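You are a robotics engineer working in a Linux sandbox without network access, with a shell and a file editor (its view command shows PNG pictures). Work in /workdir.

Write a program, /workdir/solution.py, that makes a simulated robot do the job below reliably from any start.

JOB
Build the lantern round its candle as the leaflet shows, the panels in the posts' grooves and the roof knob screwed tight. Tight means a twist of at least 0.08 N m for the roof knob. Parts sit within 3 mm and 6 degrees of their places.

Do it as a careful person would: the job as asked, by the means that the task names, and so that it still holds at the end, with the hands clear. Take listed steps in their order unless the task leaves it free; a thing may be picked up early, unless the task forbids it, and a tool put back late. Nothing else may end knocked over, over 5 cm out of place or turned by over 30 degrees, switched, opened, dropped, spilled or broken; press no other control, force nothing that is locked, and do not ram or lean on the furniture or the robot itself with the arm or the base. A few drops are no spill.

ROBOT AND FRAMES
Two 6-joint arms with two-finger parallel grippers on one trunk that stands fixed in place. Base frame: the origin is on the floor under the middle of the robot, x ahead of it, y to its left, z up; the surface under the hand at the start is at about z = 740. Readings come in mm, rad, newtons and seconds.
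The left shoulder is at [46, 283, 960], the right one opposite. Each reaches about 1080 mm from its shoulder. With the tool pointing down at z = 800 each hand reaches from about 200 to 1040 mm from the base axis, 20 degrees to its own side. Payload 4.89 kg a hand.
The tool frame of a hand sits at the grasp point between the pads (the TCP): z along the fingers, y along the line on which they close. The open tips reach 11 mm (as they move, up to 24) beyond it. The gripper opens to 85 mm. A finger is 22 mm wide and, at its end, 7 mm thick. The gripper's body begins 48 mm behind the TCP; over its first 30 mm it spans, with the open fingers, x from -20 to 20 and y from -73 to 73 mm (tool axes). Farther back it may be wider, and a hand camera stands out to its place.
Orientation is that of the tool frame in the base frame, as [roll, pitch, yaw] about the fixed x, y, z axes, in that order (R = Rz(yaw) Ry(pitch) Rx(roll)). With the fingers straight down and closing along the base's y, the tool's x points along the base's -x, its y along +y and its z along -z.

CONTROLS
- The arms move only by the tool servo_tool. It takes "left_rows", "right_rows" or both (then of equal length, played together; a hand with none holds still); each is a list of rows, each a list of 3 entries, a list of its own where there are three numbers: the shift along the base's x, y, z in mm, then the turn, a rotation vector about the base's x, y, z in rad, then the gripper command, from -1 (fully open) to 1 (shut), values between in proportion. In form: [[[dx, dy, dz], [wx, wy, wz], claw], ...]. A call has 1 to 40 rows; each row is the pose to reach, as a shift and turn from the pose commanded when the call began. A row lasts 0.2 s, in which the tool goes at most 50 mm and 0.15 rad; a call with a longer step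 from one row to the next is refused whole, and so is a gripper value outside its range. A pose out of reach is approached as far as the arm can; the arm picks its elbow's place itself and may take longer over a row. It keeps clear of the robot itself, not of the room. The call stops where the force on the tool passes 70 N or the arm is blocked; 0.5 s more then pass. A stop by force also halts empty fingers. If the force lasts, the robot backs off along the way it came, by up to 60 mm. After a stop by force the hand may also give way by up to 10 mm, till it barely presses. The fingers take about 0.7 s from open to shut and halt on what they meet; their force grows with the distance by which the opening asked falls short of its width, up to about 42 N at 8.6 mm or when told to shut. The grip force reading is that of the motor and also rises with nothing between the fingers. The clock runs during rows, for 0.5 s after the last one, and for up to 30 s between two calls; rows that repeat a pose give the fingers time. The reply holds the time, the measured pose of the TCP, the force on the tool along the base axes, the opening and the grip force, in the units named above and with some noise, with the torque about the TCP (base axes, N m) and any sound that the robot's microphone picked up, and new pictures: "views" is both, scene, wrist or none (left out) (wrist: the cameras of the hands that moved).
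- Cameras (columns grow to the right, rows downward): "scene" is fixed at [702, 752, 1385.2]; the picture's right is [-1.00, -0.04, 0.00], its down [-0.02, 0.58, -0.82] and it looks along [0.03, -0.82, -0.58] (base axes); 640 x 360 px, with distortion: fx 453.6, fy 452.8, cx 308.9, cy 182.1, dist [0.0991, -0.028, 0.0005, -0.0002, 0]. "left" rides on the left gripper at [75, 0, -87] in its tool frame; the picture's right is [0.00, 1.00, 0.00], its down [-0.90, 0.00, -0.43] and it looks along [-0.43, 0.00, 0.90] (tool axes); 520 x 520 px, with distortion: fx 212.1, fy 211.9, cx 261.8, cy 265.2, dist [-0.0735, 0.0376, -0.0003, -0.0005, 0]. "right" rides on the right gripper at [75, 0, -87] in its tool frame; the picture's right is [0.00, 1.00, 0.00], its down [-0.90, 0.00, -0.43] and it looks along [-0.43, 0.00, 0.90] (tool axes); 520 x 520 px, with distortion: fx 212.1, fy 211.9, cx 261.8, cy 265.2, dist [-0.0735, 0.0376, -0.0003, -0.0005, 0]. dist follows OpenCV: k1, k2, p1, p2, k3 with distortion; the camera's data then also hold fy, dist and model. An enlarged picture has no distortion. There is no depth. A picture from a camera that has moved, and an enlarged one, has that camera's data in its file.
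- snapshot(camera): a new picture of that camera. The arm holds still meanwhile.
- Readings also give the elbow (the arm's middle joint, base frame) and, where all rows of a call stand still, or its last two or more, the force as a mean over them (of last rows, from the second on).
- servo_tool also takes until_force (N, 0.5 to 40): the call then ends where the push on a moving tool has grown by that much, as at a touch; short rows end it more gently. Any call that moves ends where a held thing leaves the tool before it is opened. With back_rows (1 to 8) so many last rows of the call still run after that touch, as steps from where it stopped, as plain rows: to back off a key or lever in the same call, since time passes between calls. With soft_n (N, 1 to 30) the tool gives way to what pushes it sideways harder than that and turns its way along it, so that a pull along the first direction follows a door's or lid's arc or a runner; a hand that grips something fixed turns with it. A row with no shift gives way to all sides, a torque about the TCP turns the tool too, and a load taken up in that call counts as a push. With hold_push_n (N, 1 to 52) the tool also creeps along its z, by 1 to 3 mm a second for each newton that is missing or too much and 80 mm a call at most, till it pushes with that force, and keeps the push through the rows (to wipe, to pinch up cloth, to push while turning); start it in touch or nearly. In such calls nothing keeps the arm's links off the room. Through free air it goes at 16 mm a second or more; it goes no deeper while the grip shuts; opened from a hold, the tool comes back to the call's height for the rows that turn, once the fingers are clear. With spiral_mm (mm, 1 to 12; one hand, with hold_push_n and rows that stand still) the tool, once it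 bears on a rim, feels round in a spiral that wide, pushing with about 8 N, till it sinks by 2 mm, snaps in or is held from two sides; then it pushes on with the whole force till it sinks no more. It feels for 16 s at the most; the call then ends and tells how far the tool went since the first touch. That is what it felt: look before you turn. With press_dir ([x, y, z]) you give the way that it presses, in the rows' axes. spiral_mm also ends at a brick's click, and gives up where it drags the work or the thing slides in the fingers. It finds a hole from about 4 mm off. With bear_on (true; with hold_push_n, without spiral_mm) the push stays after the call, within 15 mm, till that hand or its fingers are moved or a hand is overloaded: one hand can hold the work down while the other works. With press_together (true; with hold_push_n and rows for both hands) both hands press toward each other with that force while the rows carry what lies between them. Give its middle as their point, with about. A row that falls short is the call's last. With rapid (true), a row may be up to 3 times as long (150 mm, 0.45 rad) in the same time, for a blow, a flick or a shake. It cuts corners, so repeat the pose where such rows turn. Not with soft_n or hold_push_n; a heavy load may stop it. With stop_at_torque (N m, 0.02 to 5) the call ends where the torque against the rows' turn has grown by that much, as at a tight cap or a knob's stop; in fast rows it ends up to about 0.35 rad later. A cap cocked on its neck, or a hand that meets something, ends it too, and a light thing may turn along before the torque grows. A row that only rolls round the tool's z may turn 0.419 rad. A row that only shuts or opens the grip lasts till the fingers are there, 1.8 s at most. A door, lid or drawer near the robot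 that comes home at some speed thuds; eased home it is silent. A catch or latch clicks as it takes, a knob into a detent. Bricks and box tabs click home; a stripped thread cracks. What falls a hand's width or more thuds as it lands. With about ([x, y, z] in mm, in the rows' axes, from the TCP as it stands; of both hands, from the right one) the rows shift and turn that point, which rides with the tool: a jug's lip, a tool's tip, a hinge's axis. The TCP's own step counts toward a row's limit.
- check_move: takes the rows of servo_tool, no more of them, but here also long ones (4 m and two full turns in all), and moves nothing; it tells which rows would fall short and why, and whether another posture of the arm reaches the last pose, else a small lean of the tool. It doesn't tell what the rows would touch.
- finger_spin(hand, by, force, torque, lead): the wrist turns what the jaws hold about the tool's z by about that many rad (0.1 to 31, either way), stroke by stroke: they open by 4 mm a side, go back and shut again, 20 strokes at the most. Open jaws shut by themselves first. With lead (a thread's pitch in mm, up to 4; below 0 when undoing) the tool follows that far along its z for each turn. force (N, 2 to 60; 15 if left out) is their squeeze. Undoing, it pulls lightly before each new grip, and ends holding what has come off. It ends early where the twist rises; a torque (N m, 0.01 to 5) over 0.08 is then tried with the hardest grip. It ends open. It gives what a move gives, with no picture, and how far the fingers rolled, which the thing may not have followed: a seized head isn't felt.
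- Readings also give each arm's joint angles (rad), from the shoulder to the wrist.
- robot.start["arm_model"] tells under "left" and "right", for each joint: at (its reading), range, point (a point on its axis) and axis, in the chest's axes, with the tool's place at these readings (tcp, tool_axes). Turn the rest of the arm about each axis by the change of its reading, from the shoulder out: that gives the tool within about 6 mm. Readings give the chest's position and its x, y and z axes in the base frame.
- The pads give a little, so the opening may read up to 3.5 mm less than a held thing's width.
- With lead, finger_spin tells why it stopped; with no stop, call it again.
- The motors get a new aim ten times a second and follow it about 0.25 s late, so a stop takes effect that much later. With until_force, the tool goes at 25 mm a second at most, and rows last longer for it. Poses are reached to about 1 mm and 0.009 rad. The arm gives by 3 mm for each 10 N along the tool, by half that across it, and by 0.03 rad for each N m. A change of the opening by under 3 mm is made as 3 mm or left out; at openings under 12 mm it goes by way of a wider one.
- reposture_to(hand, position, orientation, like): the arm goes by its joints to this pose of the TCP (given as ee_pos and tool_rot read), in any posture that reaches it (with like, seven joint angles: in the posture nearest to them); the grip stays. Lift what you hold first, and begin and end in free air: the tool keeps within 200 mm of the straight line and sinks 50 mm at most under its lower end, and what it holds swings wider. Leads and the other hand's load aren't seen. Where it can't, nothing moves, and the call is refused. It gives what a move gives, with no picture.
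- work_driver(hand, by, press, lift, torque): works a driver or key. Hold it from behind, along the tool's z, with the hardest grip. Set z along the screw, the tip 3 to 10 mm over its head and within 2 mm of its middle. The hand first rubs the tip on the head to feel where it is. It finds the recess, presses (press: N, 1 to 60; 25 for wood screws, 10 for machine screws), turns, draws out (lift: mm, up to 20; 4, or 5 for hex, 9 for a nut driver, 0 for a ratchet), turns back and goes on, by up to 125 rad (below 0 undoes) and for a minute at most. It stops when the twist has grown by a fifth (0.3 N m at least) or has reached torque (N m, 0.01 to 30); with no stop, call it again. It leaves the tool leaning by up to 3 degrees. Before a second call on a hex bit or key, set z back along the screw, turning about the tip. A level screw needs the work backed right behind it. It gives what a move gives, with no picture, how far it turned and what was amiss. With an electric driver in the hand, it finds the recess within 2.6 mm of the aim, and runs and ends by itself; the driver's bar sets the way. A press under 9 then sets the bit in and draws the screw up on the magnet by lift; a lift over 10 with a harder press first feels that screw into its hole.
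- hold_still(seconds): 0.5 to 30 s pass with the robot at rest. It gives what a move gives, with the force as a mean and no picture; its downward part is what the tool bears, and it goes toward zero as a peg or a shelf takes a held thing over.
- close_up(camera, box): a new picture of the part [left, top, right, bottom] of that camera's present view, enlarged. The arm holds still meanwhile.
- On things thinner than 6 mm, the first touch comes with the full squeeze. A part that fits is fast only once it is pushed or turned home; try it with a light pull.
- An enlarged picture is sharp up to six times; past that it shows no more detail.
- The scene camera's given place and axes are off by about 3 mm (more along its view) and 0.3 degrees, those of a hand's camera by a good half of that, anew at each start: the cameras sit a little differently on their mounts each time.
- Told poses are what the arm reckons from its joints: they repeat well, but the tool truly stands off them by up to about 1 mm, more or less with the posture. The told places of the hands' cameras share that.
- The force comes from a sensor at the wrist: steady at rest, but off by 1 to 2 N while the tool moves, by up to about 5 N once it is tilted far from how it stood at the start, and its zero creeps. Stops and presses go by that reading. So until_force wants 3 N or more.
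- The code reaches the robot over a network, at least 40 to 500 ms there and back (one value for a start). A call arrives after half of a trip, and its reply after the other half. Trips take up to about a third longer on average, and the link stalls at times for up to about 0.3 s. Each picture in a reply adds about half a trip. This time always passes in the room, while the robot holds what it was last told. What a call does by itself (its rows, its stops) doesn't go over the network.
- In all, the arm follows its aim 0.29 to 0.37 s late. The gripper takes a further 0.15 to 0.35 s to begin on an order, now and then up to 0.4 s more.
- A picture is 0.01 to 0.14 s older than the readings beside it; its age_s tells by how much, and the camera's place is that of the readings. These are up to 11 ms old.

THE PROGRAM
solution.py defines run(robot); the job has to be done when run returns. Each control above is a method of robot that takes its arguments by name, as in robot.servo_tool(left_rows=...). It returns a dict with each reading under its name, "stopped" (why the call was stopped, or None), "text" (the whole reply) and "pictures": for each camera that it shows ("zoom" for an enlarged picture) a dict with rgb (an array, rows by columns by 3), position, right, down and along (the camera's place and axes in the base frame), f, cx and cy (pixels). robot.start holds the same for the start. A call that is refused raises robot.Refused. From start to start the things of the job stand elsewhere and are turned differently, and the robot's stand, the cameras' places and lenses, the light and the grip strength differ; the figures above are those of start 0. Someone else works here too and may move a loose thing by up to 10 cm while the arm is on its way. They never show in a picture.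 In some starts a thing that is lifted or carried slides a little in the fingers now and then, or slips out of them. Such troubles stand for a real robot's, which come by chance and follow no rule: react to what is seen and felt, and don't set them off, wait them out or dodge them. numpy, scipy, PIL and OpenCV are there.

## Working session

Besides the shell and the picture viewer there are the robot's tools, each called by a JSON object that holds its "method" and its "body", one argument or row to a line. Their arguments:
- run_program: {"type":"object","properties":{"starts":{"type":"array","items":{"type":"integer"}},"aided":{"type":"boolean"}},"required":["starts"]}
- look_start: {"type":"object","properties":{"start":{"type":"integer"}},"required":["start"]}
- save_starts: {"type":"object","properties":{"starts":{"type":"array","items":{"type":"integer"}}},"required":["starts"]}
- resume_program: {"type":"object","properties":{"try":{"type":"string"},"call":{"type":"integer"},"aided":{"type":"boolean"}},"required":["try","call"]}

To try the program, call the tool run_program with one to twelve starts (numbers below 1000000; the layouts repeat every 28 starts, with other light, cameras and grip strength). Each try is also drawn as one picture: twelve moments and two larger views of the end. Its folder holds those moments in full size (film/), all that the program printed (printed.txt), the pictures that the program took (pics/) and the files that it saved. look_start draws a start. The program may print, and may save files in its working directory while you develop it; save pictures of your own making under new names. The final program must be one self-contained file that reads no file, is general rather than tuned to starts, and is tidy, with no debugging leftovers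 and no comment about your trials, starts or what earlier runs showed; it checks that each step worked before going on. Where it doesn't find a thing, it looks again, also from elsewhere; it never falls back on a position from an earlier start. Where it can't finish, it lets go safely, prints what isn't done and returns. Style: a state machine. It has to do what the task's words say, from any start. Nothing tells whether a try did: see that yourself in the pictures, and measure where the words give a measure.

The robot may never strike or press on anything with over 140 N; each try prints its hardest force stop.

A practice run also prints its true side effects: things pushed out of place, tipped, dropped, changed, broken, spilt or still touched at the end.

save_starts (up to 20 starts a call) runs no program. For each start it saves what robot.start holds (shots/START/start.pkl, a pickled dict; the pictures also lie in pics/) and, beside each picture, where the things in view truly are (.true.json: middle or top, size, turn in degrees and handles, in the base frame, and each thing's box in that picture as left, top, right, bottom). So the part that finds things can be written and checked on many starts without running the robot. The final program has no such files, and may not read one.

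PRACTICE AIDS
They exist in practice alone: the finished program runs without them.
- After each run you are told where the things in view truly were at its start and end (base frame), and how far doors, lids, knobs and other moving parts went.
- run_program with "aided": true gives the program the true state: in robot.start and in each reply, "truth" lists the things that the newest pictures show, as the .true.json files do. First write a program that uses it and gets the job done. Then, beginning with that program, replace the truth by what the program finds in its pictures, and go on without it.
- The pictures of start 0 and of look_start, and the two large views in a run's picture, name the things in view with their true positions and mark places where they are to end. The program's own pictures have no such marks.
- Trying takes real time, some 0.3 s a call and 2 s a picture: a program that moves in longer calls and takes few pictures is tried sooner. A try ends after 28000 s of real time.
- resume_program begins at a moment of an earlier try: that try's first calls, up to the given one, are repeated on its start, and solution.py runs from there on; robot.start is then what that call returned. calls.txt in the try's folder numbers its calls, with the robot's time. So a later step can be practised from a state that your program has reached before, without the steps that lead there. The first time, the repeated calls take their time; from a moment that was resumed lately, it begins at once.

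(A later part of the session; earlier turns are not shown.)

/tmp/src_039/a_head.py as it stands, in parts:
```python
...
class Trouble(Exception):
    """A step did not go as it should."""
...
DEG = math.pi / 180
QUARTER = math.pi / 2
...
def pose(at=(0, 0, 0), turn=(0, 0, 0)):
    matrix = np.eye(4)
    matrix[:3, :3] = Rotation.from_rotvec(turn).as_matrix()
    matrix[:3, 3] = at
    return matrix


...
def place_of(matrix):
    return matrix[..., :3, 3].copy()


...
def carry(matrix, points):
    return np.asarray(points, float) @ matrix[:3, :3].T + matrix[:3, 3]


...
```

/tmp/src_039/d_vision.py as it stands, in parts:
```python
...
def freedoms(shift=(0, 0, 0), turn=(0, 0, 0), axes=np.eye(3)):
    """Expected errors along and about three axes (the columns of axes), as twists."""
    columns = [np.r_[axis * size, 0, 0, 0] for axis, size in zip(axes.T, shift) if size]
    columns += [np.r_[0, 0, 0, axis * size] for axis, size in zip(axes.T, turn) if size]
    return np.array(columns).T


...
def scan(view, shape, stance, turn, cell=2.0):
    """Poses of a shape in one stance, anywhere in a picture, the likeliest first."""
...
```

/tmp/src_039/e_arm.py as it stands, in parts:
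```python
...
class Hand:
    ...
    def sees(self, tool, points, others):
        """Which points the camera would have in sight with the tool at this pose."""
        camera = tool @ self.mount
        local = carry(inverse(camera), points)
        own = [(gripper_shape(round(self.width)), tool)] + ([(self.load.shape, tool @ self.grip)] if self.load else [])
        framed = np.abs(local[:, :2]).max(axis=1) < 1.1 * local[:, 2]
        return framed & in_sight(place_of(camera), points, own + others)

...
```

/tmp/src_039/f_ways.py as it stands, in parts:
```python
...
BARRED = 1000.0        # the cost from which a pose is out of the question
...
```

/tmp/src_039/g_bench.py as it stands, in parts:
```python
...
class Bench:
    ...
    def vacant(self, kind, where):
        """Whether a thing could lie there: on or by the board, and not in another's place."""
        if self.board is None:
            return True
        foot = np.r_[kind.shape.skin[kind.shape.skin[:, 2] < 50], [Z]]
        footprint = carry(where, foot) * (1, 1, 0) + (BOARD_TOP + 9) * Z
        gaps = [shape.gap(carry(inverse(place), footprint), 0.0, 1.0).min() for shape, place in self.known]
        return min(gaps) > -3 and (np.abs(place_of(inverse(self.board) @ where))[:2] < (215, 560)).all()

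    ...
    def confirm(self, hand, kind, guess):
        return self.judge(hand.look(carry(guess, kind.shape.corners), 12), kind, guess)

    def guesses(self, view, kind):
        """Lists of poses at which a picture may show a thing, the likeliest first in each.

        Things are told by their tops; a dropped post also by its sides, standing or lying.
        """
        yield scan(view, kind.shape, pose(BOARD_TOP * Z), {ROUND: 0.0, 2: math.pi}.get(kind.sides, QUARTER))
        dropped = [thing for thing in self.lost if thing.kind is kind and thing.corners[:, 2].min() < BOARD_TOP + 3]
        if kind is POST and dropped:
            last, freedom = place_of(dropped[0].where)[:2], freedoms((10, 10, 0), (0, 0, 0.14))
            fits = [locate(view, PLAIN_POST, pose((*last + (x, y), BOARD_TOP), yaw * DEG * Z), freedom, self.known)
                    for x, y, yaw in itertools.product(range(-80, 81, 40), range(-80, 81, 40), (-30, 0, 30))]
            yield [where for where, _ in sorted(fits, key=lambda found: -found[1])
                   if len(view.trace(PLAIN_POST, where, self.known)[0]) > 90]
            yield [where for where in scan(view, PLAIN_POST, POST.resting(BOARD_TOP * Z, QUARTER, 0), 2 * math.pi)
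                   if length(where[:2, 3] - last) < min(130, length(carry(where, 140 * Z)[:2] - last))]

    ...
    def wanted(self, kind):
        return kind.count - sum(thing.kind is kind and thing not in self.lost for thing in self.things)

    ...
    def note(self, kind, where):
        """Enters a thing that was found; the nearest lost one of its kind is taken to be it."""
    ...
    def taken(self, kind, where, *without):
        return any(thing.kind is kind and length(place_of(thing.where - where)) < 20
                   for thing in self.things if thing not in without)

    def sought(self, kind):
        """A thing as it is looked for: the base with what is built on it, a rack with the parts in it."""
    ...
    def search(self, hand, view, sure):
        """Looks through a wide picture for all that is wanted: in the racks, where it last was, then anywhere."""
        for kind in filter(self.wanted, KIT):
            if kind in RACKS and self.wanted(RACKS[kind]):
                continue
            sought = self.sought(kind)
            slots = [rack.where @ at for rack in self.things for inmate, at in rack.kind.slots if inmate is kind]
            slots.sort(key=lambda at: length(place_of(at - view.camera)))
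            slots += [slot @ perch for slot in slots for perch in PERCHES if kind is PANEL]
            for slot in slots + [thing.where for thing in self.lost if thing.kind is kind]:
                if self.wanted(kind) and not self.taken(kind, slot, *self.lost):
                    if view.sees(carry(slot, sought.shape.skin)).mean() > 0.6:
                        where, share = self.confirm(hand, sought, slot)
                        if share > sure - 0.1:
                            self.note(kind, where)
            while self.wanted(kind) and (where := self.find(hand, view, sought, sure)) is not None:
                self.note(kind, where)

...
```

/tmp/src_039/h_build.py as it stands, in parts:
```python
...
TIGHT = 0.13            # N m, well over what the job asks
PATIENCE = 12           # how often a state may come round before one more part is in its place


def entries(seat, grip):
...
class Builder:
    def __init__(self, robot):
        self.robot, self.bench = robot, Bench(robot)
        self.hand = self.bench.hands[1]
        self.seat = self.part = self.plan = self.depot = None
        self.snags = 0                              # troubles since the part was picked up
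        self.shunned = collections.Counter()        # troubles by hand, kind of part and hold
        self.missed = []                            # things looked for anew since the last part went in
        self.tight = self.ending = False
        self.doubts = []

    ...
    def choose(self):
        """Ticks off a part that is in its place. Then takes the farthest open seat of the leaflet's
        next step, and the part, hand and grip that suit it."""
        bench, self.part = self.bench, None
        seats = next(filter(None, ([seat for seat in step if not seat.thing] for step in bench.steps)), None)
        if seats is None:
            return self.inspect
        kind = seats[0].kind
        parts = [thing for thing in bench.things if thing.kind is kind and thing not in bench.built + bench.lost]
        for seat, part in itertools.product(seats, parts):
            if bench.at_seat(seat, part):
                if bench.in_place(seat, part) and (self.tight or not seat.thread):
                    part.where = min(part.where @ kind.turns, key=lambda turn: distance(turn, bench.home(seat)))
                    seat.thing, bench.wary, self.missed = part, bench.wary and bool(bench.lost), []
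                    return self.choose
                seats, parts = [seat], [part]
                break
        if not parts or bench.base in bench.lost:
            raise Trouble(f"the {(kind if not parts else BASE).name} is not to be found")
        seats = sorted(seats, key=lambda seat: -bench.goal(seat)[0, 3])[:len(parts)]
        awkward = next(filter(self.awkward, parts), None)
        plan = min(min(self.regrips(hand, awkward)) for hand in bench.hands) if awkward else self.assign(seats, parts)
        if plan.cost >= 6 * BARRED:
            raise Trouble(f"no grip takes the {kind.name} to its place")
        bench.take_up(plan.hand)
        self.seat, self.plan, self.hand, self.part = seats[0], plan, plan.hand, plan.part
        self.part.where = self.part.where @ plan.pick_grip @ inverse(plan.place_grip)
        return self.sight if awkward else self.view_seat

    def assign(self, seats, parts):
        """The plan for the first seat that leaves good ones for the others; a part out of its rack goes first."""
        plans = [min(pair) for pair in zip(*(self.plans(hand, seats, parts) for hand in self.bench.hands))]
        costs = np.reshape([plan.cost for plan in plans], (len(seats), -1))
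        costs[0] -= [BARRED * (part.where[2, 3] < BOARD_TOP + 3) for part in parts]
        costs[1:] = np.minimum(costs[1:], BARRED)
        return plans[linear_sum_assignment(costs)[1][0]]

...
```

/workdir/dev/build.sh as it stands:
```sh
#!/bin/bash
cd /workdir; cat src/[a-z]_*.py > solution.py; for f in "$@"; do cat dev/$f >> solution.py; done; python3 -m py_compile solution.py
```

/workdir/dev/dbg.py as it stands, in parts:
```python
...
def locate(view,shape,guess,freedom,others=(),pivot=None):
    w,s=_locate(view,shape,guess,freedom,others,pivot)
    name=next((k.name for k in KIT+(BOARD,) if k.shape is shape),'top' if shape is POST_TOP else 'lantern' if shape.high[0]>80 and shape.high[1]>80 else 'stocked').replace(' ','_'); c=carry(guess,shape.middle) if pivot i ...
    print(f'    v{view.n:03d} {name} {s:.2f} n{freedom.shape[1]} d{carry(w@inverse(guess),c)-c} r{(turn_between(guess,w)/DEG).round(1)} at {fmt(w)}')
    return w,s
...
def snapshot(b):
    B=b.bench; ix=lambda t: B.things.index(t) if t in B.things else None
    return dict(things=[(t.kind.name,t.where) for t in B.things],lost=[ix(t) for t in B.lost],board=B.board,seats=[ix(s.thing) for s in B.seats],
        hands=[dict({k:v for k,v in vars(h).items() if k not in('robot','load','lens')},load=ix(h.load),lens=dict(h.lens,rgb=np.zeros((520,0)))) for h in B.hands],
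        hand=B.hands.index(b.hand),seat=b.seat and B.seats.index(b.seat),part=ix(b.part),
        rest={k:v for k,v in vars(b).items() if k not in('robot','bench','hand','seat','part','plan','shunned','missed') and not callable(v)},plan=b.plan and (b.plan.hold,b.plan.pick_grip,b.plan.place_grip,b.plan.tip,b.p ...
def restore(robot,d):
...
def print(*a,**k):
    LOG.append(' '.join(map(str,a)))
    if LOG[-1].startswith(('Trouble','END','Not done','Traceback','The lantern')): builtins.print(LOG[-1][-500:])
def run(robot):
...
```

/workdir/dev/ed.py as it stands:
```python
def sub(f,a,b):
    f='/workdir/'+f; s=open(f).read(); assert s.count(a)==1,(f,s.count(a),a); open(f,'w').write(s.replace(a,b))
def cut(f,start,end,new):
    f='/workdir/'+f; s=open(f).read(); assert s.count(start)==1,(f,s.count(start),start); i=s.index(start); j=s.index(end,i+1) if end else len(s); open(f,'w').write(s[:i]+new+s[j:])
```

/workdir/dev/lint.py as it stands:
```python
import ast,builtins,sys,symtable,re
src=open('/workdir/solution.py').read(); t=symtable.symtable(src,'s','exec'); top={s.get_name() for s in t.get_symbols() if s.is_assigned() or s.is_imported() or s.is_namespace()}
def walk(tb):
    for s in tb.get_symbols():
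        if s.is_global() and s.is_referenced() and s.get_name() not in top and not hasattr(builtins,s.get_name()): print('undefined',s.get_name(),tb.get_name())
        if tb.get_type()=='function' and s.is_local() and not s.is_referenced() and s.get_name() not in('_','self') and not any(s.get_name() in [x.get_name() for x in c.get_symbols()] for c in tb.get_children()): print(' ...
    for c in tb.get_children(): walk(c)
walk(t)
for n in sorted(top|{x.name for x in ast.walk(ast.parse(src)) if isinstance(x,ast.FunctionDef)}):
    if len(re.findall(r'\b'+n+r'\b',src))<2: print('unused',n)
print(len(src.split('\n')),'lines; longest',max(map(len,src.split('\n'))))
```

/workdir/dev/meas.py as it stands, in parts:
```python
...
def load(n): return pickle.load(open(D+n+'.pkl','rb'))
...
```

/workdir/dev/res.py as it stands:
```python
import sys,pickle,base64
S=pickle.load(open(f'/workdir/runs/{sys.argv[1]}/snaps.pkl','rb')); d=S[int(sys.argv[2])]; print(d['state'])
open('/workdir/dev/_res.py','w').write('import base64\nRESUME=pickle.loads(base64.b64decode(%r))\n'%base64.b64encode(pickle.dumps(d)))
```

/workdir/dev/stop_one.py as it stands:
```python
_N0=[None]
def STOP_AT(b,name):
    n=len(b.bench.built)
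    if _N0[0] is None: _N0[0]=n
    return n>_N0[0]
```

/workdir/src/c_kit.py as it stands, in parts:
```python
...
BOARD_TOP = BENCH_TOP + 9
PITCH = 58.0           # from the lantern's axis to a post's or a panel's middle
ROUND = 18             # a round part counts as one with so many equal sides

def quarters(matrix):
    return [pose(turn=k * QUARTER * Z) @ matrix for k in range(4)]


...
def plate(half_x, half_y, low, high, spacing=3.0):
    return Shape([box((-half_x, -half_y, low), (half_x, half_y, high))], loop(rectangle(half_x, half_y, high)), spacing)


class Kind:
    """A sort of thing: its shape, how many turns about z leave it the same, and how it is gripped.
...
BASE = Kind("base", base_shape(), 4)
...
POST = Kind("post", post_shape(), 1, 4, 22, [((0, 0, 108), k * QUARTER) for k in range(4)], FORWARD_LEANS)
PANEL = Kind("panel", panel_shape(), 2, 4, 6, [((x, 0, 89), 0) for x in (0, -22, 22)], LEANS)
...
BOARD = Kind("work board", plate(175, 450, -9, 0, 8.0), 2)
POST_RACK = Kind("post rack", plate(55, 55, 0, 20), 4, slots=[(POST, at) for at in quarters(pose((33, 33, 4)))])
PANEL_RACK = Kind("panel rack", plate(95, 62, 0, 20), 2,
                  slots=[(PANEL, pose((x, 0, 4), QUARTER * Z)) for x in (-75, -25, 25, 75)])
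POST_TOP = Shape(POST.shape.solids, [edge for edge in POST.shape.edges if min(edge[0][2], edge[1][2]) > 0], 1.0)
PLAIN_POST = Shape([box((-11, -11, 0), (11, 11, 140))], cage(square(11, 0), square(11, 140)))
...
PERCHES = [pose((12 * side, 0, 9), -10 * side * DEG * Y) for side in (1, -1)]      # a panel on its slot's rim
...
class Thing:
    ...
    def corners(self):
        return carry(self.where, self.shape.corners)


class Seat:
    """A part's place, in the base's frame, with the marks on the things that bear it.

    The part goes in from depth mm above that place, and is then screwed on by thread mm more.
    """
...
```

```bash
cd /workdir/dev; python3 - <<'E'
from ed import *
sub('src/c_kit.py',"""        return carry(self.where, self.shape.corners)

""","""        return carry(self.where, self.shape.corners)

    @property
    def racked(self):
        return abs(self.corners[:, 2].min() - BOARD_TOP - SLOT_FLOOR) < 2

""")
sub('src/c_kit.py',"quarters(pose((33, 33, 4)))])","quarters(pose((33, 33, SLOT_FLOOR)))])")
sub('src/c_kit.py',"pose((x, 0, 4), QUARTER * Z))","pose((x, 0, SLOT_FLOOR), QUARTER * Z))")
sub('src/c_kit.py',"ROUND = 18 ","SLOT_FLOOR = 4.0       # how high over the board a part stands in its rack\nROUND = 18 ")
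sub('src/c_kit.py',"""POST_RACK = Kind("post rack", plate(55, 55, 0, 20), 4, slots=""","""POST_RACK = Kind("post rack", plate(55, 55, 0, 20), 4,\n                 slots=""")
sub('src/g_bench.py',"""        footprint = carry(where, foot) * (1, 1, 0) + (BOARD_TOP + 9) * Z
""","""        floor = max(carry(where, kind.shape.corners)[:, 2].min(), BOARD_TOP)
        footprint = carry(where, foot) * (1, 1, 0) + (floor + 9) * Z
""")
cut('src/g_bench.py',"        Things are told by their tops;","            yield [where for where, _ in sorted(fits","""        Things are told by their tops; a dropped post also by its sides: standing, even on its rack, or lying.
        \"\"\"
        yield scan(view, kind.shape, pose(BOARD_TOP * Z), {ROUND: 0.0, 2: math.pi}.get(kind.sides, QUARTER))
        dropped = [thing for thing in self.lost if thing.kind is kind and not thing.racked]
        if kind is POST and dropped:
            last, freedom = place_of(dropped[0].where)[:2], freedoms((10, 10, 0), (0, 0, 0.14))
            spots = [(*last + shift, BOARD_TOP) for shift in itertools.product(range(-80, 81, 40), repeat=2)]
            spots += [carry(rack.where, (x, y, rack.shape.high[2])) for rack in self.things if rack.kind is POST_RACK
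                      for x, y in itertools.product((-36, 0, 36), repeat=2)]
            fits = [locate(view, PLAIN_POST, pose(spot, yaw * DEG * Z), freedom, self.known)
                    for spot in spots for yaw in (-30, 0, 30)]
""")
cut('src/g_bench.py',"            slots += [slot @ perch","            while self.wanted(kind)","""            leads = [(slot, sure - 0.1) for slot in slots]
            leads += [(slot @ perch, 0.75) for slot in slots for perch in PERCHES if kind is PANEL]
            for lead, enough in leads + [(thing.where, sure - 0.1) for thing in self.lost if thing.kind is kind]:
                if self.wanted(kind) and not self.taken(kind, lead, *self.lost):
                    if view.sees(carry(lead, sought.shape.skin)).mean() > 0.6:
                        where, share = self.confirm(hand, sought, lead)
                        if share > enough:
                            self.note(kind, where)
""")
sub('src/h_build.py',"[BARRED * (part.where[2, 3] < BOARD_TOP + 3) for part in parts]","[BARRED * (not part.racked) for part in parts]")
sub('src/h_build.py',"""            raise Trouble(f"the {(kind if not parts else BASE).name} is not to be found")
""","""            print(f"The {(kind if not parts else BASE).name} has not been found.")
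            self.blanks[len(bench.built)] += 1
            return self.recover if self.blanks[len(bench.built)] < SEARCHES else self.give_up
""")
sub('src/h_build.py',"""        self.missed = [] ""","""        self.blanks = collections.Counter()         # searches in vain, by the number of parts built\n        self.missed = [] """)
sub('src/h_build.py',"""one more part is in its place
""","""one more part is in its place
SEARCHES = 3            # how often the whole board is searched for the part that is due
""")
sub('dev/dbg.py',"'shunned','missed')","'shunned','missed','blanks')")
sub('dev/dbg.py',"('Trouble','END','Not done','Traceback','The lantern')","('Trouble','END','Not done','Traceback','The ')")
E
cd ..; cat dev/ed.py; sed -n '/def guesses/,/def find/p' src/g_bench.py; awk 'length>120' src/*.py; python3 dev/res.py 039_start150 210; dev/build.sh dbg.py _res.py stop_one.py
```

```text
def sub(f,a,b):
    f='/workdir/'+f; s=open(f).read(); assert s.count(a)==1,(f,s.count(a),a); open(f,'w').write(s.replace(a,b))
def cut(f,start,end,new):
    f='/workdir/'+f; s=open(f).read(); assert s.count(start)==1,(f,s.count(start),start); i=s.index(start); j=s.index(end,i+1) if end else len(s); open(f,'w').write(s[:i]+new+s[j:])
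    def guesses(self, view, kind):
        """Lists of poses at which a picture may show a thing, the likeliest first in each.

        Things are told by their tops; a dropped post also by its sides: standing, even on its rack, or lying.
        """
        yield scan(view, kind.shape, pose(BOARD_TOP * Z), {ROUND: 0.0, 2: math.pi}.get(kind.sides, QUARTER))
        dropped = [thing for thing in self.lost if thing.kind is kind and not thing.racked]
        if kind is POST and dropped:
            last, freedom = place_of(dropped[0].where)[:2], freedoms((10, 10, 0), (0, 0, 0.14))
            spots = [(*last + shift, BOARD_TOP) for shift in itertools.product(range(-80, 81, 40), repeat=2)]
            spots += [carry(rack.where, (x, y, rack.shape.high[2])) for rack in self.things if rack.kind is POST_RACK
                      for x, y in itertools.product((-36, 0, 36), repeat=2)]
            fits = [locate(view, PLAIN_POST, pose(spot, yaw * DEG * Z), freedom, self.known)
                    for spot in spots for yaw in (-30, 0, 30)]
            yield [where for where, _ in sorted(fits, key=lambda found: -found[1])
                   if len(view.trace(PLAIN_POST, where, self.known)[0]) > 90]
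            yield [where for where in scan(view, PLAIN_POST, POST.resting(BOARD_TOP * Z, QUARTER, 0), 2 * math.pi)
                   if length(where[:2, 3] - last) < min(130, length(carry(where, 140 * Z)[:2] - last))]

    def find(self, hand, view, kind, sure):
survey
```

{"method": "resume_program", "body": {
  "try": "039_start150",
  "call": 210,
  "aided": true
}}

```text
start 150: the program ran to its end; ended at 501 s after 47 calls; force stops 0; side effects: none; picture: runs/040_start150/film.png
truly, at the start (base frame, mm): candle dish middle [968.0, -237.0, 755.0], turned 145.0 degrees; pillar candle middle [880.0, -205.0, 787.0], turned -90.0 degrees; corner post middle [852.0, 263.0, 823.0], turned -90.0 degrees; crossed panel middle [770.0, 400.0, 810.0], turned -90.0 degrees; corner post middle [852.0, 197.0, 823.0], turned -180.0 degrees; crossed panel middle [820.0, 400.0, 810.0], turned -90.0 degrees; corner post middle [918.0, 263.0, 823.0], turned 0.0 degrees; crossed panel middle [870.0, 400.0, 810.0], turned -90.0 degrees; corner post middle [918.0, 197.0, 823.0], turned -90.0 degrees; crossed panel middle [920.0, 400.0, 810.0], turned -90.0 degrees; top frame middle [718.0, 227.0, 758.0], turned -90.0 degrees; lantern roof middle [725.0, -155.0, 792.0], turned -90.0 degrees; cupola dome middle [746.0, -388.0, 756.0], turned 162.0 degrees; roof knob middle [823.0, -336.0, 762.0], turned 63.0 degrees; lantern base middle [775.0, 35.0, 764.0], turned -90.0 degrees
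truly, at the end (base frame, mm): candle dish middle [775.0, 35.0, 781.0], turned 127.0 degrees; pillar candle middle [776.0, 35.0, 816.0], turned -90.0 degrees; corner post middle [717.0, 93.0, 831.0], turned -90.0 degrees; crossed panel middle [770.0, 400.0, 810.0], turned -90.0 degrees; corner post middle [833.0, -23.0, 831.0], turned 90.0 degrees; crossed panel middle [820.0, 400.0, 810.0], turned -90.0 degrees; corner post middle [717.0, -23.0, 831.0], turned 0.0 degrees; crossed panel middle [870.0, 400.0, 810.0], turned -90.0 degrees; corner post middle [833.0, 93.0, 831.0], turned 180.0 degrees; crossed panel middle [920.0, 400.0, 810.0], turned -90.0 degrees; top frame middle [718.0, 227.0, 758.0], turned -90.0 degrees; lantern roof middle [725.0, -155.0, 792.0], turned -90.0 degrees; cupola dome middle [746.0, -388.0, 756.0], turned 162.0 degrees; roof knob middle [823.0, -336.0, 762.0], turned 63.0 degrees; lantern base middle [775.0, 35.0, 764.0], turned -90.0 degrees; lantern work board middle [785.0, 35.0, 754.0], turned -90.0 degrees
Not done: panel not in its place; panel not in its place; panel not in its place; panel not in its place; top frame not in its place; roof not in its place; dome not in its place; knob not in its place; roof knob not tight
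END 257 calls 97 pics t500 r590 built 7
```

```bash
cd /workdir; grep -v "^    v" runs/040_start150/log.txt | cut -c1-160 | head -40; python3 dev/res.py 037_start143 225; dev/build.sh dbg.py _res.py stop_one.py; python3 - <<'E'
import pickle
S=pickle.load(open('/workdir/runs/037_start143/snaps.pkl','rb'))
for c in S:
    if 215<c<232: print(c,S[c]['state'],S[c]['seats'])
E
```

```text
[210 t0 r429] survey
        TRUE dish [775.0, 35.0, 781.0] yaw 127.0 tilt 0 | off [ 1.5  1.9 -0.5] 0.0 mine tilt 0.0
        TRUE candle [776.0, 35.0, 816.0] yaw -90.0 tilt 0 | off [ 2.1  2.4 -1. ] 0.0 mine tilt 0.0
        TRUE post [717.0, 93.0, 831.0] yaw -90.0 tilt 0 | off [1.2 2.1 0. ] 0.4 mine tilt 0.0
        TRUE panel [770.0, 400.0, 810.0] yaw -90.0 tilt 0 | off [ 0.5  2.6 -0.5] 0.2 mine tilt 0.0
        TRUE post [833.0, -23.0, 831.0] yaw 90.0 tilt 0 | off [2.  2.5 0. ] 0.0 mine tilt 0.0
        TRUE panel [820.0, 400.0, 810.0] yaw -90.0 tilt 0 | off [ 0.6  2.9 -0.5] 0.3 mine tilt 0.0
        TRUE post [895.0, 229.0, 839.0] yaw 0.0 tilt 0 | off [17.5 25.2 20. ] 0.0 mine tilt 0.0
        TRUE panel [870.0, 400.0, 810.0] yaw -90.0 tilt 0 | off [ 0.5  2.9 -0.5] 0.4 mine tilt 0.0
        TRUE post [833.0, 93.0, 831.0] yaw 180.0 tilt 0 | off [0.9 2.6 0. ] 0.7 mine tilt 0.0
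        TRUE panel [920.0, 400.0, 810.0] yaw -90.0 tilt 0 | off [ 0.5  2.8 -0.5] 0.5 mine tilt 0.0
        TRUE top frame [718.0, 227.0, 758.0] yaw -90.0 tilt 0 | off [1.2 2.3 0. ] 0.2 mine tilt 0.0
        TRUE base [775.0, 35.0, 764.0] yaw -90.0 tilt 0 | off [1.4 2.5 0. ] 0.3 mine tilt 0.0
[222 t406 r498] choose
==================== post left [892.1 229.1 902.6] yaw 0 lean 10 -> [715.  -24.  894.6] yaw 0 lean 10
[223 t443 r505] view_seat
        TRUE dish [775.0, 35.0, 781.0] yaw 127.0 tilt 0 | off [ 1.3  1.8 -0.5] 0.0 mine tilt 0.0
[226 t448 r511] sight
        TRUE post [895.0, 229.0, 839.0] yaw 0.0 tilt 0 | off [ 1.1  2.2 -0. ] -0.6 mine tilt 0.0
[231 t453 r518] pick
        TRUE post [895.0, 229.0, 867.0] yaw 0.0 tilt 0 | off [ 0.9  2.3 -0. ] -0.2 mine tilt 0.2
[239 t467 r537] bring
        TRUE dish [775.0, 35.0, 781.0] yaw 127.0 tilt 0 | off [ 1.5  2.  -0.5] 0.0 mine tilt 0.0
        TRUE candle [776.0, 35.0, 816.0] yaw -90.0 tilt 0 | off [ 2.1  2.6 -1. ] 0.0 mine tilt 0.0
        TRUE post [833.0, -23.0, 831.0] yaw 90.0 tilt 0 | off [1.9 2.5 0. ] -0.0 mine tilt 0.0
        TRUE post [717.0, -23.0, 888.0] yaw 0.0 tilt 0 | off [0.9 1.7 1.1] 0.2 mine tilt 0.5
        TRUE base [775.0, 35.0, 764.0] yaw -90.0 tilt 0 | off [1.4 2.6 0. ] 0.2 mine tilt 0.0
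[242 t476 r551] sound
      feel 35.0 free rel [ 0.58  5.9  23.11] y-0.0 t[-0.2  0. ] F[-0.1  1.9 -1.1] T[-0.26 -0.02 -0.06]
      feel 22.0 STOP rel [ 0.98  5.7  17.31] y-0.0 t[-0.2  0. ] F[0.4 1.2 0.5] T[-0.15  0.07 -0.04]
        TRUE post [716.0, -17.0, 858.0] yaw 0.0 tilt 1 | off [0.7 2.1 0.5] 0.2 mine tilt 0.6
[247 t486 r564] enter
      feel 5.8 free rel [-0.31  0.23 21.2 ] y-0.0 t[ 0.1 -0.1] F[ 0.1  2.3 -1.1] T[-0.33  0.02 -0.06]
      feel 0.0 free rel [-0.31  0.23 21.3 ] y-0.0 t[ 0.1 -0.1] F[-0.1  2.5 -1.1] T[-0.34  0.01 -0.06]
        TRUE post [716.0, -23.0, 852.0] yaw 0.0 tilt 0 | off [ 0.9  2.3 -0.2] 0.2 mine tilt 0.1
        TRUE post [833.0, 93.0, 831.0] yaw 180.0 tilt 0 | off [1.  2.4 0. ] 0.7 mine tilt 0.0
      feel 9.5 free rel [ 0.21 -0.01 11.37] y0.1 t[-0.1 -0.1] F[ 1.   0.9 -0.3] T[-0.13  0.07 -0.04]
[252 t493 r576] lower
      feel 5.4 free rel [ 0.34 -0.31  5.97] y0.1 t[ 0.  -0.1] F[ 0.2  1.8 -0.5] T[-0.27  0.01 -0.06]
      feel 12.5 STOP rel [ 0.34  0.29 -0.43] y0.1 t[ 0.  -0.1] F[0.1 1.5 0.3] T[-0.23  0.02 -0.04]
choose
217 enter [1, 16, 14, None, 10, 9, 12, None, None, None, None, None, None, None, None]
220 lower [1, 16, 14, None, 10, 9, 12, None, None, None, None, None, None, None, None]
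222 release [1, 16, 14, None, 10, 9, 12, None, None, None, None, None, None, None, None]
225 choose [1, 16, 14, None, 10, 9, 12, None, None, None, None, None, None, None, None]
228 sight [1, 16, 14, 11, 10, 9, 12, None, None, None, None, None, None, None, None]
231 pick [1, 16, 14, 11, 10, 9, 12, None, None, None, None, None, None, None, None]
```

```bash
cd /workdir; echo 'STOP_AT=lambda b,name: len(b.bench.built)>=8' > dev/stop8.py; dev/build.sh dbg.py _res.py stop8.py
```

```text
(no output)
```

{"method": "resume_program", "body": {
  "try": "037_start143",
  "call": 225,
  "aided": true
}}

```text
start 143: the program ran to its end; ended at 559 s after 42 calls; force stops 0; side effects: none; picture: runs/041_start143/film.png
truly, at the start (base frame, mm): candle dish middle [930.0, -165.0, 757.0], turned -90.0 degrees; pillar candle middle [930.0, -255.0, 787.0], turned -90.0 degrees; corner post middle [902.0, 213.0, 823.0], turned -90.0 degrees; crossed panel middle [820.0, 350.0, 810.0], turned -90.0 degrees; corner post middle [902.0, 147.0, 823.0], turned -180.0 degrees; crossed panel middle [870.0, 350.0, 810.0], turned -90.0 degrees; corner post middle [968.0, 213.0, 823.0], turned 0.0 degrees; crossed panel middle [920.0, 350.0, 810.0], turned -90.0 degrees; corner post middle [968.0, 147.0, 823.0], turned -90.0 degrees; crossed panel middle [970.0, 350.0, 810.0], turned -90.0 degrees; top frame middle [768.0, 177.0, 758.0], turned -90.0 degrees; lantern roof middle [775.0, -205.0, 792.0], turned -90.0 degrees; cupola dome middle [906.0, -351.0, 756.0], turned 81.0 degrees; roof knob middle [832.0, -426.0, 762.0], turned -154.0 degrees; lantern base middle [825.0, -15.0, 764.0], turned -90.0 degrees
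truly, at the end (base frame, mm): candle dish middle [825.0, -15.0, 781.0], turned -10.0 degrees; pillar candle middle [825.0, -15.0, 816.0], turned -90.0 degrees; corner post middle [883.0, 43.0, 831.0], turned 180.0 degrees; crossed panel middle [883.0, -15.0, 836.0], turned 90.0 degrees; corner post middle [883.0, -73.0, 831.0], turned 90.0 degrees; crossed panel middle [870.0, 350.0, 810.0], turned -90.0 degrees; corner post middle [767.0, -73.0, 831.0], turned 0.0 degrees; crossed panel middle [920.0, 350.0, 810.0], turned -90.0 degrees; corner post middle [767.0, 43.0, 831.0], turned -90.0 degrees; crossed panel middle [970.0, 350.0, 810.0], turned -90.0 degrees; top frame middle [768.0, 177.0, 758.0], turned -90.0 degrees; lantern roof middle [775.0, -205.0, 792.0], turned -90.0 degrees; cupola dome middle [906.0, -351.0, 756.0], turned 81.0 degrees; roof knob middle [832.0, -426.0, 762.0], turned -154.0 degrees; lantern base middle [825.0, -15.0, 764.0], turned -90.0 degrees; lantern work board middle [835.0, -15.0, 754.0], turned -90.0 degrees
Not done: panel not in its place; panel not in its place; panel not in its place; top frame not in its place; roof not in its place; dome not in its place; knob not in its place; roof knob not tight
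END 267 calls 93 pics t558 r619 built 8
```

```bash
cd /workdir; grep -v "TRUE [^p]\|TRUE post" runs/041_start143/log.txt | cut -c1-170 | head -90
```

```text
[225 t0 r479] choose
[225 t0 r479] choose
==================== panel left [819.7 343.7 867.9] yaw 90 lean 38 -> [882.   -7.1 893.9] yaw -90 lean 38
[225 t0 r479] view_seat
    v082 lantern 0.78 n3 d[-0.12  0.69  0.  ] r[0.  0.  0.2] at [824.19 -13.75 749.  ] y-0.0 t[0. 0.]
    v082 lantern 0.79 n4 d[-0.13  0.49 -0.23] r[0.  0.  0.1] at [824.18 -13.94 748.77] y-0.0 t[0. 0.]
    v082 lantern 0.78 n3 d[-0.12  0.7   0.  ] r[0.  0.  0.2] at [824.19 -13.75 749.  ] y-0.0 t[0. 0.]
    v082 post 0.88 n3 d[ 0.06 -0.47  0.  ] r[0.  0.  0.2] at [881.74 -72.48 761.  ] y90.0 t[0. 0.]
    v082 post 0.98 n3 d[-0.21 -0.19  0.  ] r[ 0.   0.  -0.2] at [881.81  43.94 761.  ] y179.5 t[0. 0.]
[228 t469 r487] sight
    v083 panel 0.91 n3 d[-0.   -0.08  0.  ] r[-0.  -0.   0.1] at [819.72 351.15 753.  ] y-90.2 t[0. 0.]
[232 t478 r498] pick
    v085 panel 0.84 n3 d[-0.1   0.29  0.  ] r[ 0.  0. -0.] at [819.62 351.44 753.  ] y-90.2 t[0. 0.]
    v086 panel 0.71 n3 d[ 0.13  0.99 -0.  ] r[-0.3  0.   0. ] at [820.   351.7  780.33] y-90.4 t[0.1 0.4]
    v086 panel 0.72 n3 d[ 0.11 -0.22  0.  ] r[ 0.6 -0.   0. ] at [819.98 352.14 780.33] y-90.3 t[ 0.1 -0.5]
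    v086 panel 0.79 n4 d[ 0.1   0.23 11.04] r[-0.  0.  0.] at [819.97 351.48 780.97] y-90.4 t[0.1 0.1]
    v086 panel 0.79 n4 d[ 0.08  1.96 12.63] r[-2.  0. -0.] at [819.93 349.68 782.62] y-90.4 t[0.1 2. ]
    v086 panel 0.79 n4 d[ 0.08  1.96 12.63] r[-2.  0. -0.] at [819.93 349.68 782.61] y-90.4 t[0.1 2. ]
        TRUE panel [820.0, 350.0, 838.0] yaw -90.0 tilt 0 | off [-0.1 -1.6 -0.5] 0.4 mine tilt 0.1
[240 t492 r512] bring
    v087 panel 0.80 n3 d[-0.14  0.11 -0.  ] r[0.1 0.  0. ] at [880.52 -13.26 940.49] y90.1 t[ 0.2 -0.1]
    v087 panel 0.80 n3 d[-0.14  0.1   0.  ] r[ 0.1  0.  -0. ] at [880.52 -13.25 940.49] y90.1 t[ 0.2 -0.1]
    v087 panel 0.80 n4 d[-0.14  0.01 10.33] r[0.1 0.  0. ] at [880.52 -13.29 940.42] y90.1 t[ 0.2 -0.1]
    v087 panel 0.80 n4 d[-0.09 -1.97 12.17] r[2.4 0.  0. ] at [880.56 -11.15 942.34] y90.1 t[ 0.2 -2.4]
    v087 panel 0.80 n4 d[-0.14  0.02 10.33] r[ 0.1  0.  -0. ] at [880.52 -13.28 940.43] y90.1 t[ 0.2 -0.1]
    v087 lantern 0.90 n3 d[-0.03  0.58  0.  ] r[ 0.  0. -0.] at [824.16 -13.15 749.  ] y-0.0 t[0. 0.]
    v087 lantern 0.91 n4 d[0.01 0.65 0.25] r[ 0.  0. -0.] at [824.2  -13.08 749.25] y-0.0 t[0. 0.]
        TRUE panel [882.0, -14.0, 998.0] yaw 90.0 tilt 0 | off [ 1.3 -0.4 -0.4] -0.1 mine tilt 0.2
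[243 t503 r529] sound
      feel 35.0 free rel [ 58.13   0.27 127.23] y0.1 t[-0.1 -0.2] F[-0.3  0.3  3.1] T[0.23 0.   0.04]
      feel 22.0 STOP rel [ 58.42   0.67 122.03] y0.1 t[-0.1 -0.2] F[-0.1  0.1  3.8] T[0.22 0.01 0.  ]
    v088 panel 0.78 n3 d[ 0.07  0.03 -0.  ] r[-0.1 -0.   0. ] at [880.94  44.4  910.12] y90.1 t[ 0.2 -0.1]
    v088 panel 0.77 n3 d[0.06 0.03 0.  ] r[-0.1 -0.  -0. ] at [880.94  44.39 910.12] y90.1 t[ 0.2 -0.1]
    v088 panel 0.79 n4 d[ 0.07  0.13 10.49] r[-0.1 -0.   0. ] at [880.94  44.44 910.21] y90.1 t[ 0.2 -0. ]
    v088 panel 0.79 n4 d[ 0.07  0.14 10.49] r[-0.1 -0.   0. ] at [880.94  44.43 910.21] y90.1 t[ 0.2 -0. ]
    v088 panel 0.79 n4 d[ 0.07  0.15 10.49] r[-0.1 -0.  -0. ] at [880.94  44.44 910.21] y90.1 t[ 0.2 -0. ]
    v088 panel 0.78 n3 d[ 0.07  0.03 -0.  ] r[-0.1 -0.   0. ] at [880.94  44.4  910.12] y90.1 t[ 0.2 -0.1]
    v088 panel 0.77 n3 d[0.06 0.03 0.  ] r[-0.1 -0.  -0. ] at [880.94  44.39 910.12] y90.1 t[ 0.2 -0.1]
    v088 panel 0.77 n3 d[0.07 0.03 0.  ] r[-0.1 -0.   0. ] at [880.94  44.39 910.12] y90.1 t[ 0.2 -0.1]
    v088 panel 0.77 n3 d[ 0.06  0.04 -0.  ] r[-0.1 -0.  -0. ] at [880.94  44.4  910.12] y90.1 t[ 0.2 -0.1]
    v088 panel 0.77 n3 d[0.07 0.04 0.  ] r[-0.1 -0.   0. ] at [880.94  44.39 910.12] y90.1 t[ 0.2 -0. ]
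        TRUE panel [882.0, 44.0, 967.0] yaw 90.0 tilt 0 | off [ 0.7 -0.3 -0.4] -0.2 mine tilt 0.2
[248 t515 r544] enter
      feel 1.9 free rel [ -0.02  -0.53 129.21] y-0.4 t[-4.2  0.3] F[-0.3  0.2  2.2] T[0.14 0.01 0.02]
      feel 0.3 free rel [  0.08  -0.63 129.31] y-0.4 t[-4.2  0.3] F[-0.6  0.2  2. ] T[ 0.13 -0.02  0.04]
    v089 panel 0.86 n3 d[-0.05  0.03  0.  ] r[ 0. -0. -0.] at [882.17 -13.51 908.45] y89.6 t[-0.2 -4.2]
    v089 panel 0.86 n3 d[-0.05  0.03  0.  ] r[ 0. -0.  0.] at [882.17 -13.51 908.45] y89.6 t[-0.2 -4.2]
    v089 panel 0.85 n4 d[-0.05 -0.02 10.35] r[ 0. -0.  0.] at [882.17 -13.53 908.41] y89.6 t[-0.2 -4.2]
    v089 panel 0.93 n4 d[-0.06 -3.62 13.61] r[ 4. -0. -0.] at [882.21  -9.81 912.45] y89.6 t[-0.3 -8.2]
    v089 panel 0.85 n4 d[-0.05 -0.03 10.35] r[ 0. -0. -0.] at [882.17 -13.53 908.4 ] y89.6 t[-0.2 -4.2]
    v089 panel 0.86 n3 d[-0.05  0.03  0.  ] r[ 0. -0. -0.] at [882.17 -13.51 908.45] y89.6 t[-0.2 -4.2]
    v089 panel 0.86 n3 d[-0.05  0.03  0.  ] r[ 0. -0.  0.] at [882.17 -13.51 908.45] y89.6 t[-0.2 -4.2]
    v089 panel 0.86 n3 d[-0.05  0.03  0.  ] r[ 0. -0. -0.] at [882.17 -13.52 908.45] y89.6 t[-0.2 -4.2]
    v089 panel 0.86 n3 d[-0.05  0.03  0.  ] r[ 0. -0. -0.] at [882.17 -13.51 908.45] y89.6 t[-0.2 -4.2]
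    v089 panel 0.86 n3 d[-0.05  0.03  0.  ] r[ 0. -0.  0.] at [882.17 -13.51 908.45] y89.6 t[-0.2 -4.2]
    v089 lantern 0.88 n3 d[ 0.05 -0.33  0.  ] r[ 0.   0.  -0.1] at [824.21 -13.41 749.  ] y-0.1 t[0. 0.]
    v089 lantern 0.88 n4 d[ 0.07 -0.27  0.13] r[ 0.   0.  -0.1] at [824.23 -13.36 749.13] y-0.1 t[0. 0.]
        TRUE panel [883.0, -18.0, 965.0] yaw 90.0 tilt 4 | off [ 1.  -0.2 -0.7] 0.4 mine tilt 4.3
      feel 9.5 free rel [  0.12   0.06 119.99] y0.2 t[-4.7 -0. ] F[-0.3  0.7  1.7] T[0.05 0.   0.02]
    v090 panel 0.80 n3 d[-0.02  0.08  0.  ] r[-0.1 -0.   0. ] at [881.78 -13.96 898.85] y90.1 t[ 0.  -4.5]
    v090 panel 0.81 n3 d[-0.01  0.08  0.  ] r[-0.1 -0.   0. ] at [881.78 -13.97 898.85] y90.1 t[ 0.  -4.5]
    v090 panel 0.80 n4 d[-0.02 -0.04 10.3 ] r[-0.1 -0.   0. ] at [881.78 -14.01 898.75] y90.1 t[ 0.  -4.6]
    v090 panel 0.80 n4 d[-0.02 -0.05 10.29] r[-0.1 -0.  -0. ] at [881.78 -14.01 898.75] y90.1 t[ 0.  -4.6]
    v090 panel 0.80 n4 d[-0.02 -0.05 10.3 ] r[-0.1 -0.   0. ] at [881.78 -14.02 898.75] y90.1 t[ 0.  -4.6]
    v090 panel 0.80 n3 d[-0.02  0.08  0.  ] r[-0.1 -0.   0. ] at [881.78 -13.96 898.85] y90.1 t[ 0.  -4.5]
    v090 panel 0.81 n3 d[-0.01  0.08  0.  ] r[-0.1 -0.   0. ] at [881.78 -13.97 898.85] y90.1 t[ 0.  -4.5]
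    v090 panel 0.81 n3 d[-0.01  0.08  0.  ] r[-0.1 -0.  -0. ] at [881.78 -13.97 898.85] y90.1 t[ 0.  -4.5]
    v090 panel 0.81 n3 d[-0.01  0.08  0.  ] r[-0.1 -0.   0. ] at [881.78 -13.97 898.85] y90.1 t[ 0.  -4.5]
    v090 panel 0.81 n3 d[-0.01  0.08  0.  ] r[-0.1 -0.   0. ] at [881.78 -13.97 898.85] y90.1 t[ 0.  -4.5]
    v090 lantern 0.86 n3 d[0.06 0.05 0.  ] r[0. 0. 0.] at [824.27 -13.37 749.  ] y-0.1 t[0. 0.]
    v090 lantern 0.86 n4 d[ 0.04  0.01 -0.09] r[0. 0. 0.] at [824.25 -13.41 748.91] y-0.1 t[0. 0.]
        TRUE panel [883.0, -19.0, 956.0] yaw 90.0 tilt 5 | off [ 1.2 -0.5 -0.2] -0.1 mine tilt 4.6
    v091 panel 0.82 n3 d[-0.  0.  0.] r[-0. -0. -0.] at [881.5  -14.06 899.84] y90.1 t[ 0.1 -4.5]
    v091 panel 0.82 n3 d[-0.    0.02  0.  ] r[-0. -0.  0.] at [881.5  -14.07 899.84] y90.1 t[ 0.1 -4.5]
    v091 panel 0.82 n4 d[-0.   -0.   10.36] r[-0. -0. -0.] at [881.5  -14.08 899.8 ] y90.1 t[ 0.1 -4.5]
    v091 panel 0.82 n4 d[-0.   -0.01 10.36] r[-0. -0.  0.] at [881.5  -14.09 899.8 ] y90.1 t[ 0.1 -4.5]
    v091 panel 0.82 n4 d[-0.   -0.01 10.38] r[-0. -0.  0.] at [881.5  -14.06 899.83] y90.1 t[ 0.1 -4.5]
    v091 panel 0.82 n3 d[-0.  0.  0.] r[-0. -0. -0.] at [881.5  -14.06 899.84] y90.1 t[ 0.1 -4.5]
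    v091 panel 0.82 n3 d[-0.    0.02  0.  ] r[-0. -0.  0.] at [881.5  -14.07 899.84] y90.1 t[ 0.1 -4.5]
    v091 panel 0.82 n3 d[-0.  0.  0.] r[-0. -0.  0.] at [881.5  -14.06 899.84] y90.1 t[ 0.1 -4.5]
    v091 panel 0.82 n3 d[-0. -0.  0.] r[-0. -0. -0.] at [881.5  -14.06 899.84] y90.1 t[ 0.1 -4.5]
    v091 panel 0.82 n3 d[-0. -0.  0.] r[-0. -0.  0.] at [881.5  -14.06 899.84] y90.1 t[ 0.1 -4.5]
    v091 lantern 0.87 n3 d[-0.29 -0.09  0.  ] r[ 0.  0. -0.] at [823.98 -13.42 749.  ] y-0.1 t[0. 0.]
    v091 lantern 0.87 n4 d[-0.28 -0.06  0.07] r[ 0.  0. -0.] at [823.99 -13.39 749.07] y-0.1 t[0. 0.]
        TRUE panel [883.0, -19.0, 957.0] yaw 90.0 tilt 5 | off [ 1.3 -0.4  0. ] -0.1 mine tilt 4.6
      feel 0.1 free rel [  0.01  -0.11 120.78] y0.2 t[-4.6 -0. ] F[-0.8  0.8  1.5] T[ 0.02 -0.05  0.07]
      feel 9.5 free rel [ -0.19  -0.21 111.68] y0.2 t[-4.6 -0. ] F[-0.7  1.   2.3] T[ 0.07 -0.03  0.07]
    v092 panel 0.76 n3 d[-0.    0.28  0.  ] r[ 0.1  0.  -0. ] at [881.6  -13.73 890.74] y90.1 t[ 0.1 -4.7]
    v092 panel 0.76 n3 d[-0.    0.25  0.  ] r[ 0.1  0.  -0. ] at [881.6  -13.75 890.74] y90.1 t[ 0.1 -4.7]
    v092 panel 0.77 n4 d[-0.    0.1  10.32] r[0.1 0.  0. ] at [881.6  -13.9  890.66] y90.1 t[ 0.1 -4.7]
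```

```bash
cd /workdir; dev/build.sh; awk 'length>120' solution.py; python3 dev/lint.py 2>&1 | grep -v "unused local" | head; wc -l solution.py; grep -n "open(\|pickle\|print(" solution.py; rm -rf /tmp/src_042; cp -r src /tmp/src_042; cp solution.py /tmp/good_042.py; cd dev; python3 sim.py 7 | cut -c1-200
```

```text
1782 lines; longest 120
1781 solution.py
1426:                print(f"Trouble: {trouble}")
1460:            print(f"The {(kind if not parts else BASE).name} has not been found.")
1777:        print("Not done: " + "; ".join(undone) if undone else "The lantern is built and its knob is tight.")
7 (12, 'bringpost') (5, 'lowerpanel') di:r7/32 ca:r0/103 po:r2/35 po:r0/22 po:r2/36 po:l0/23 pa:r1/29 pa:r2/13L30T pa:l1/35 pa:l0/33 to:l8/50 ro:r0/162 do:r7/104 kn:r10/103
```

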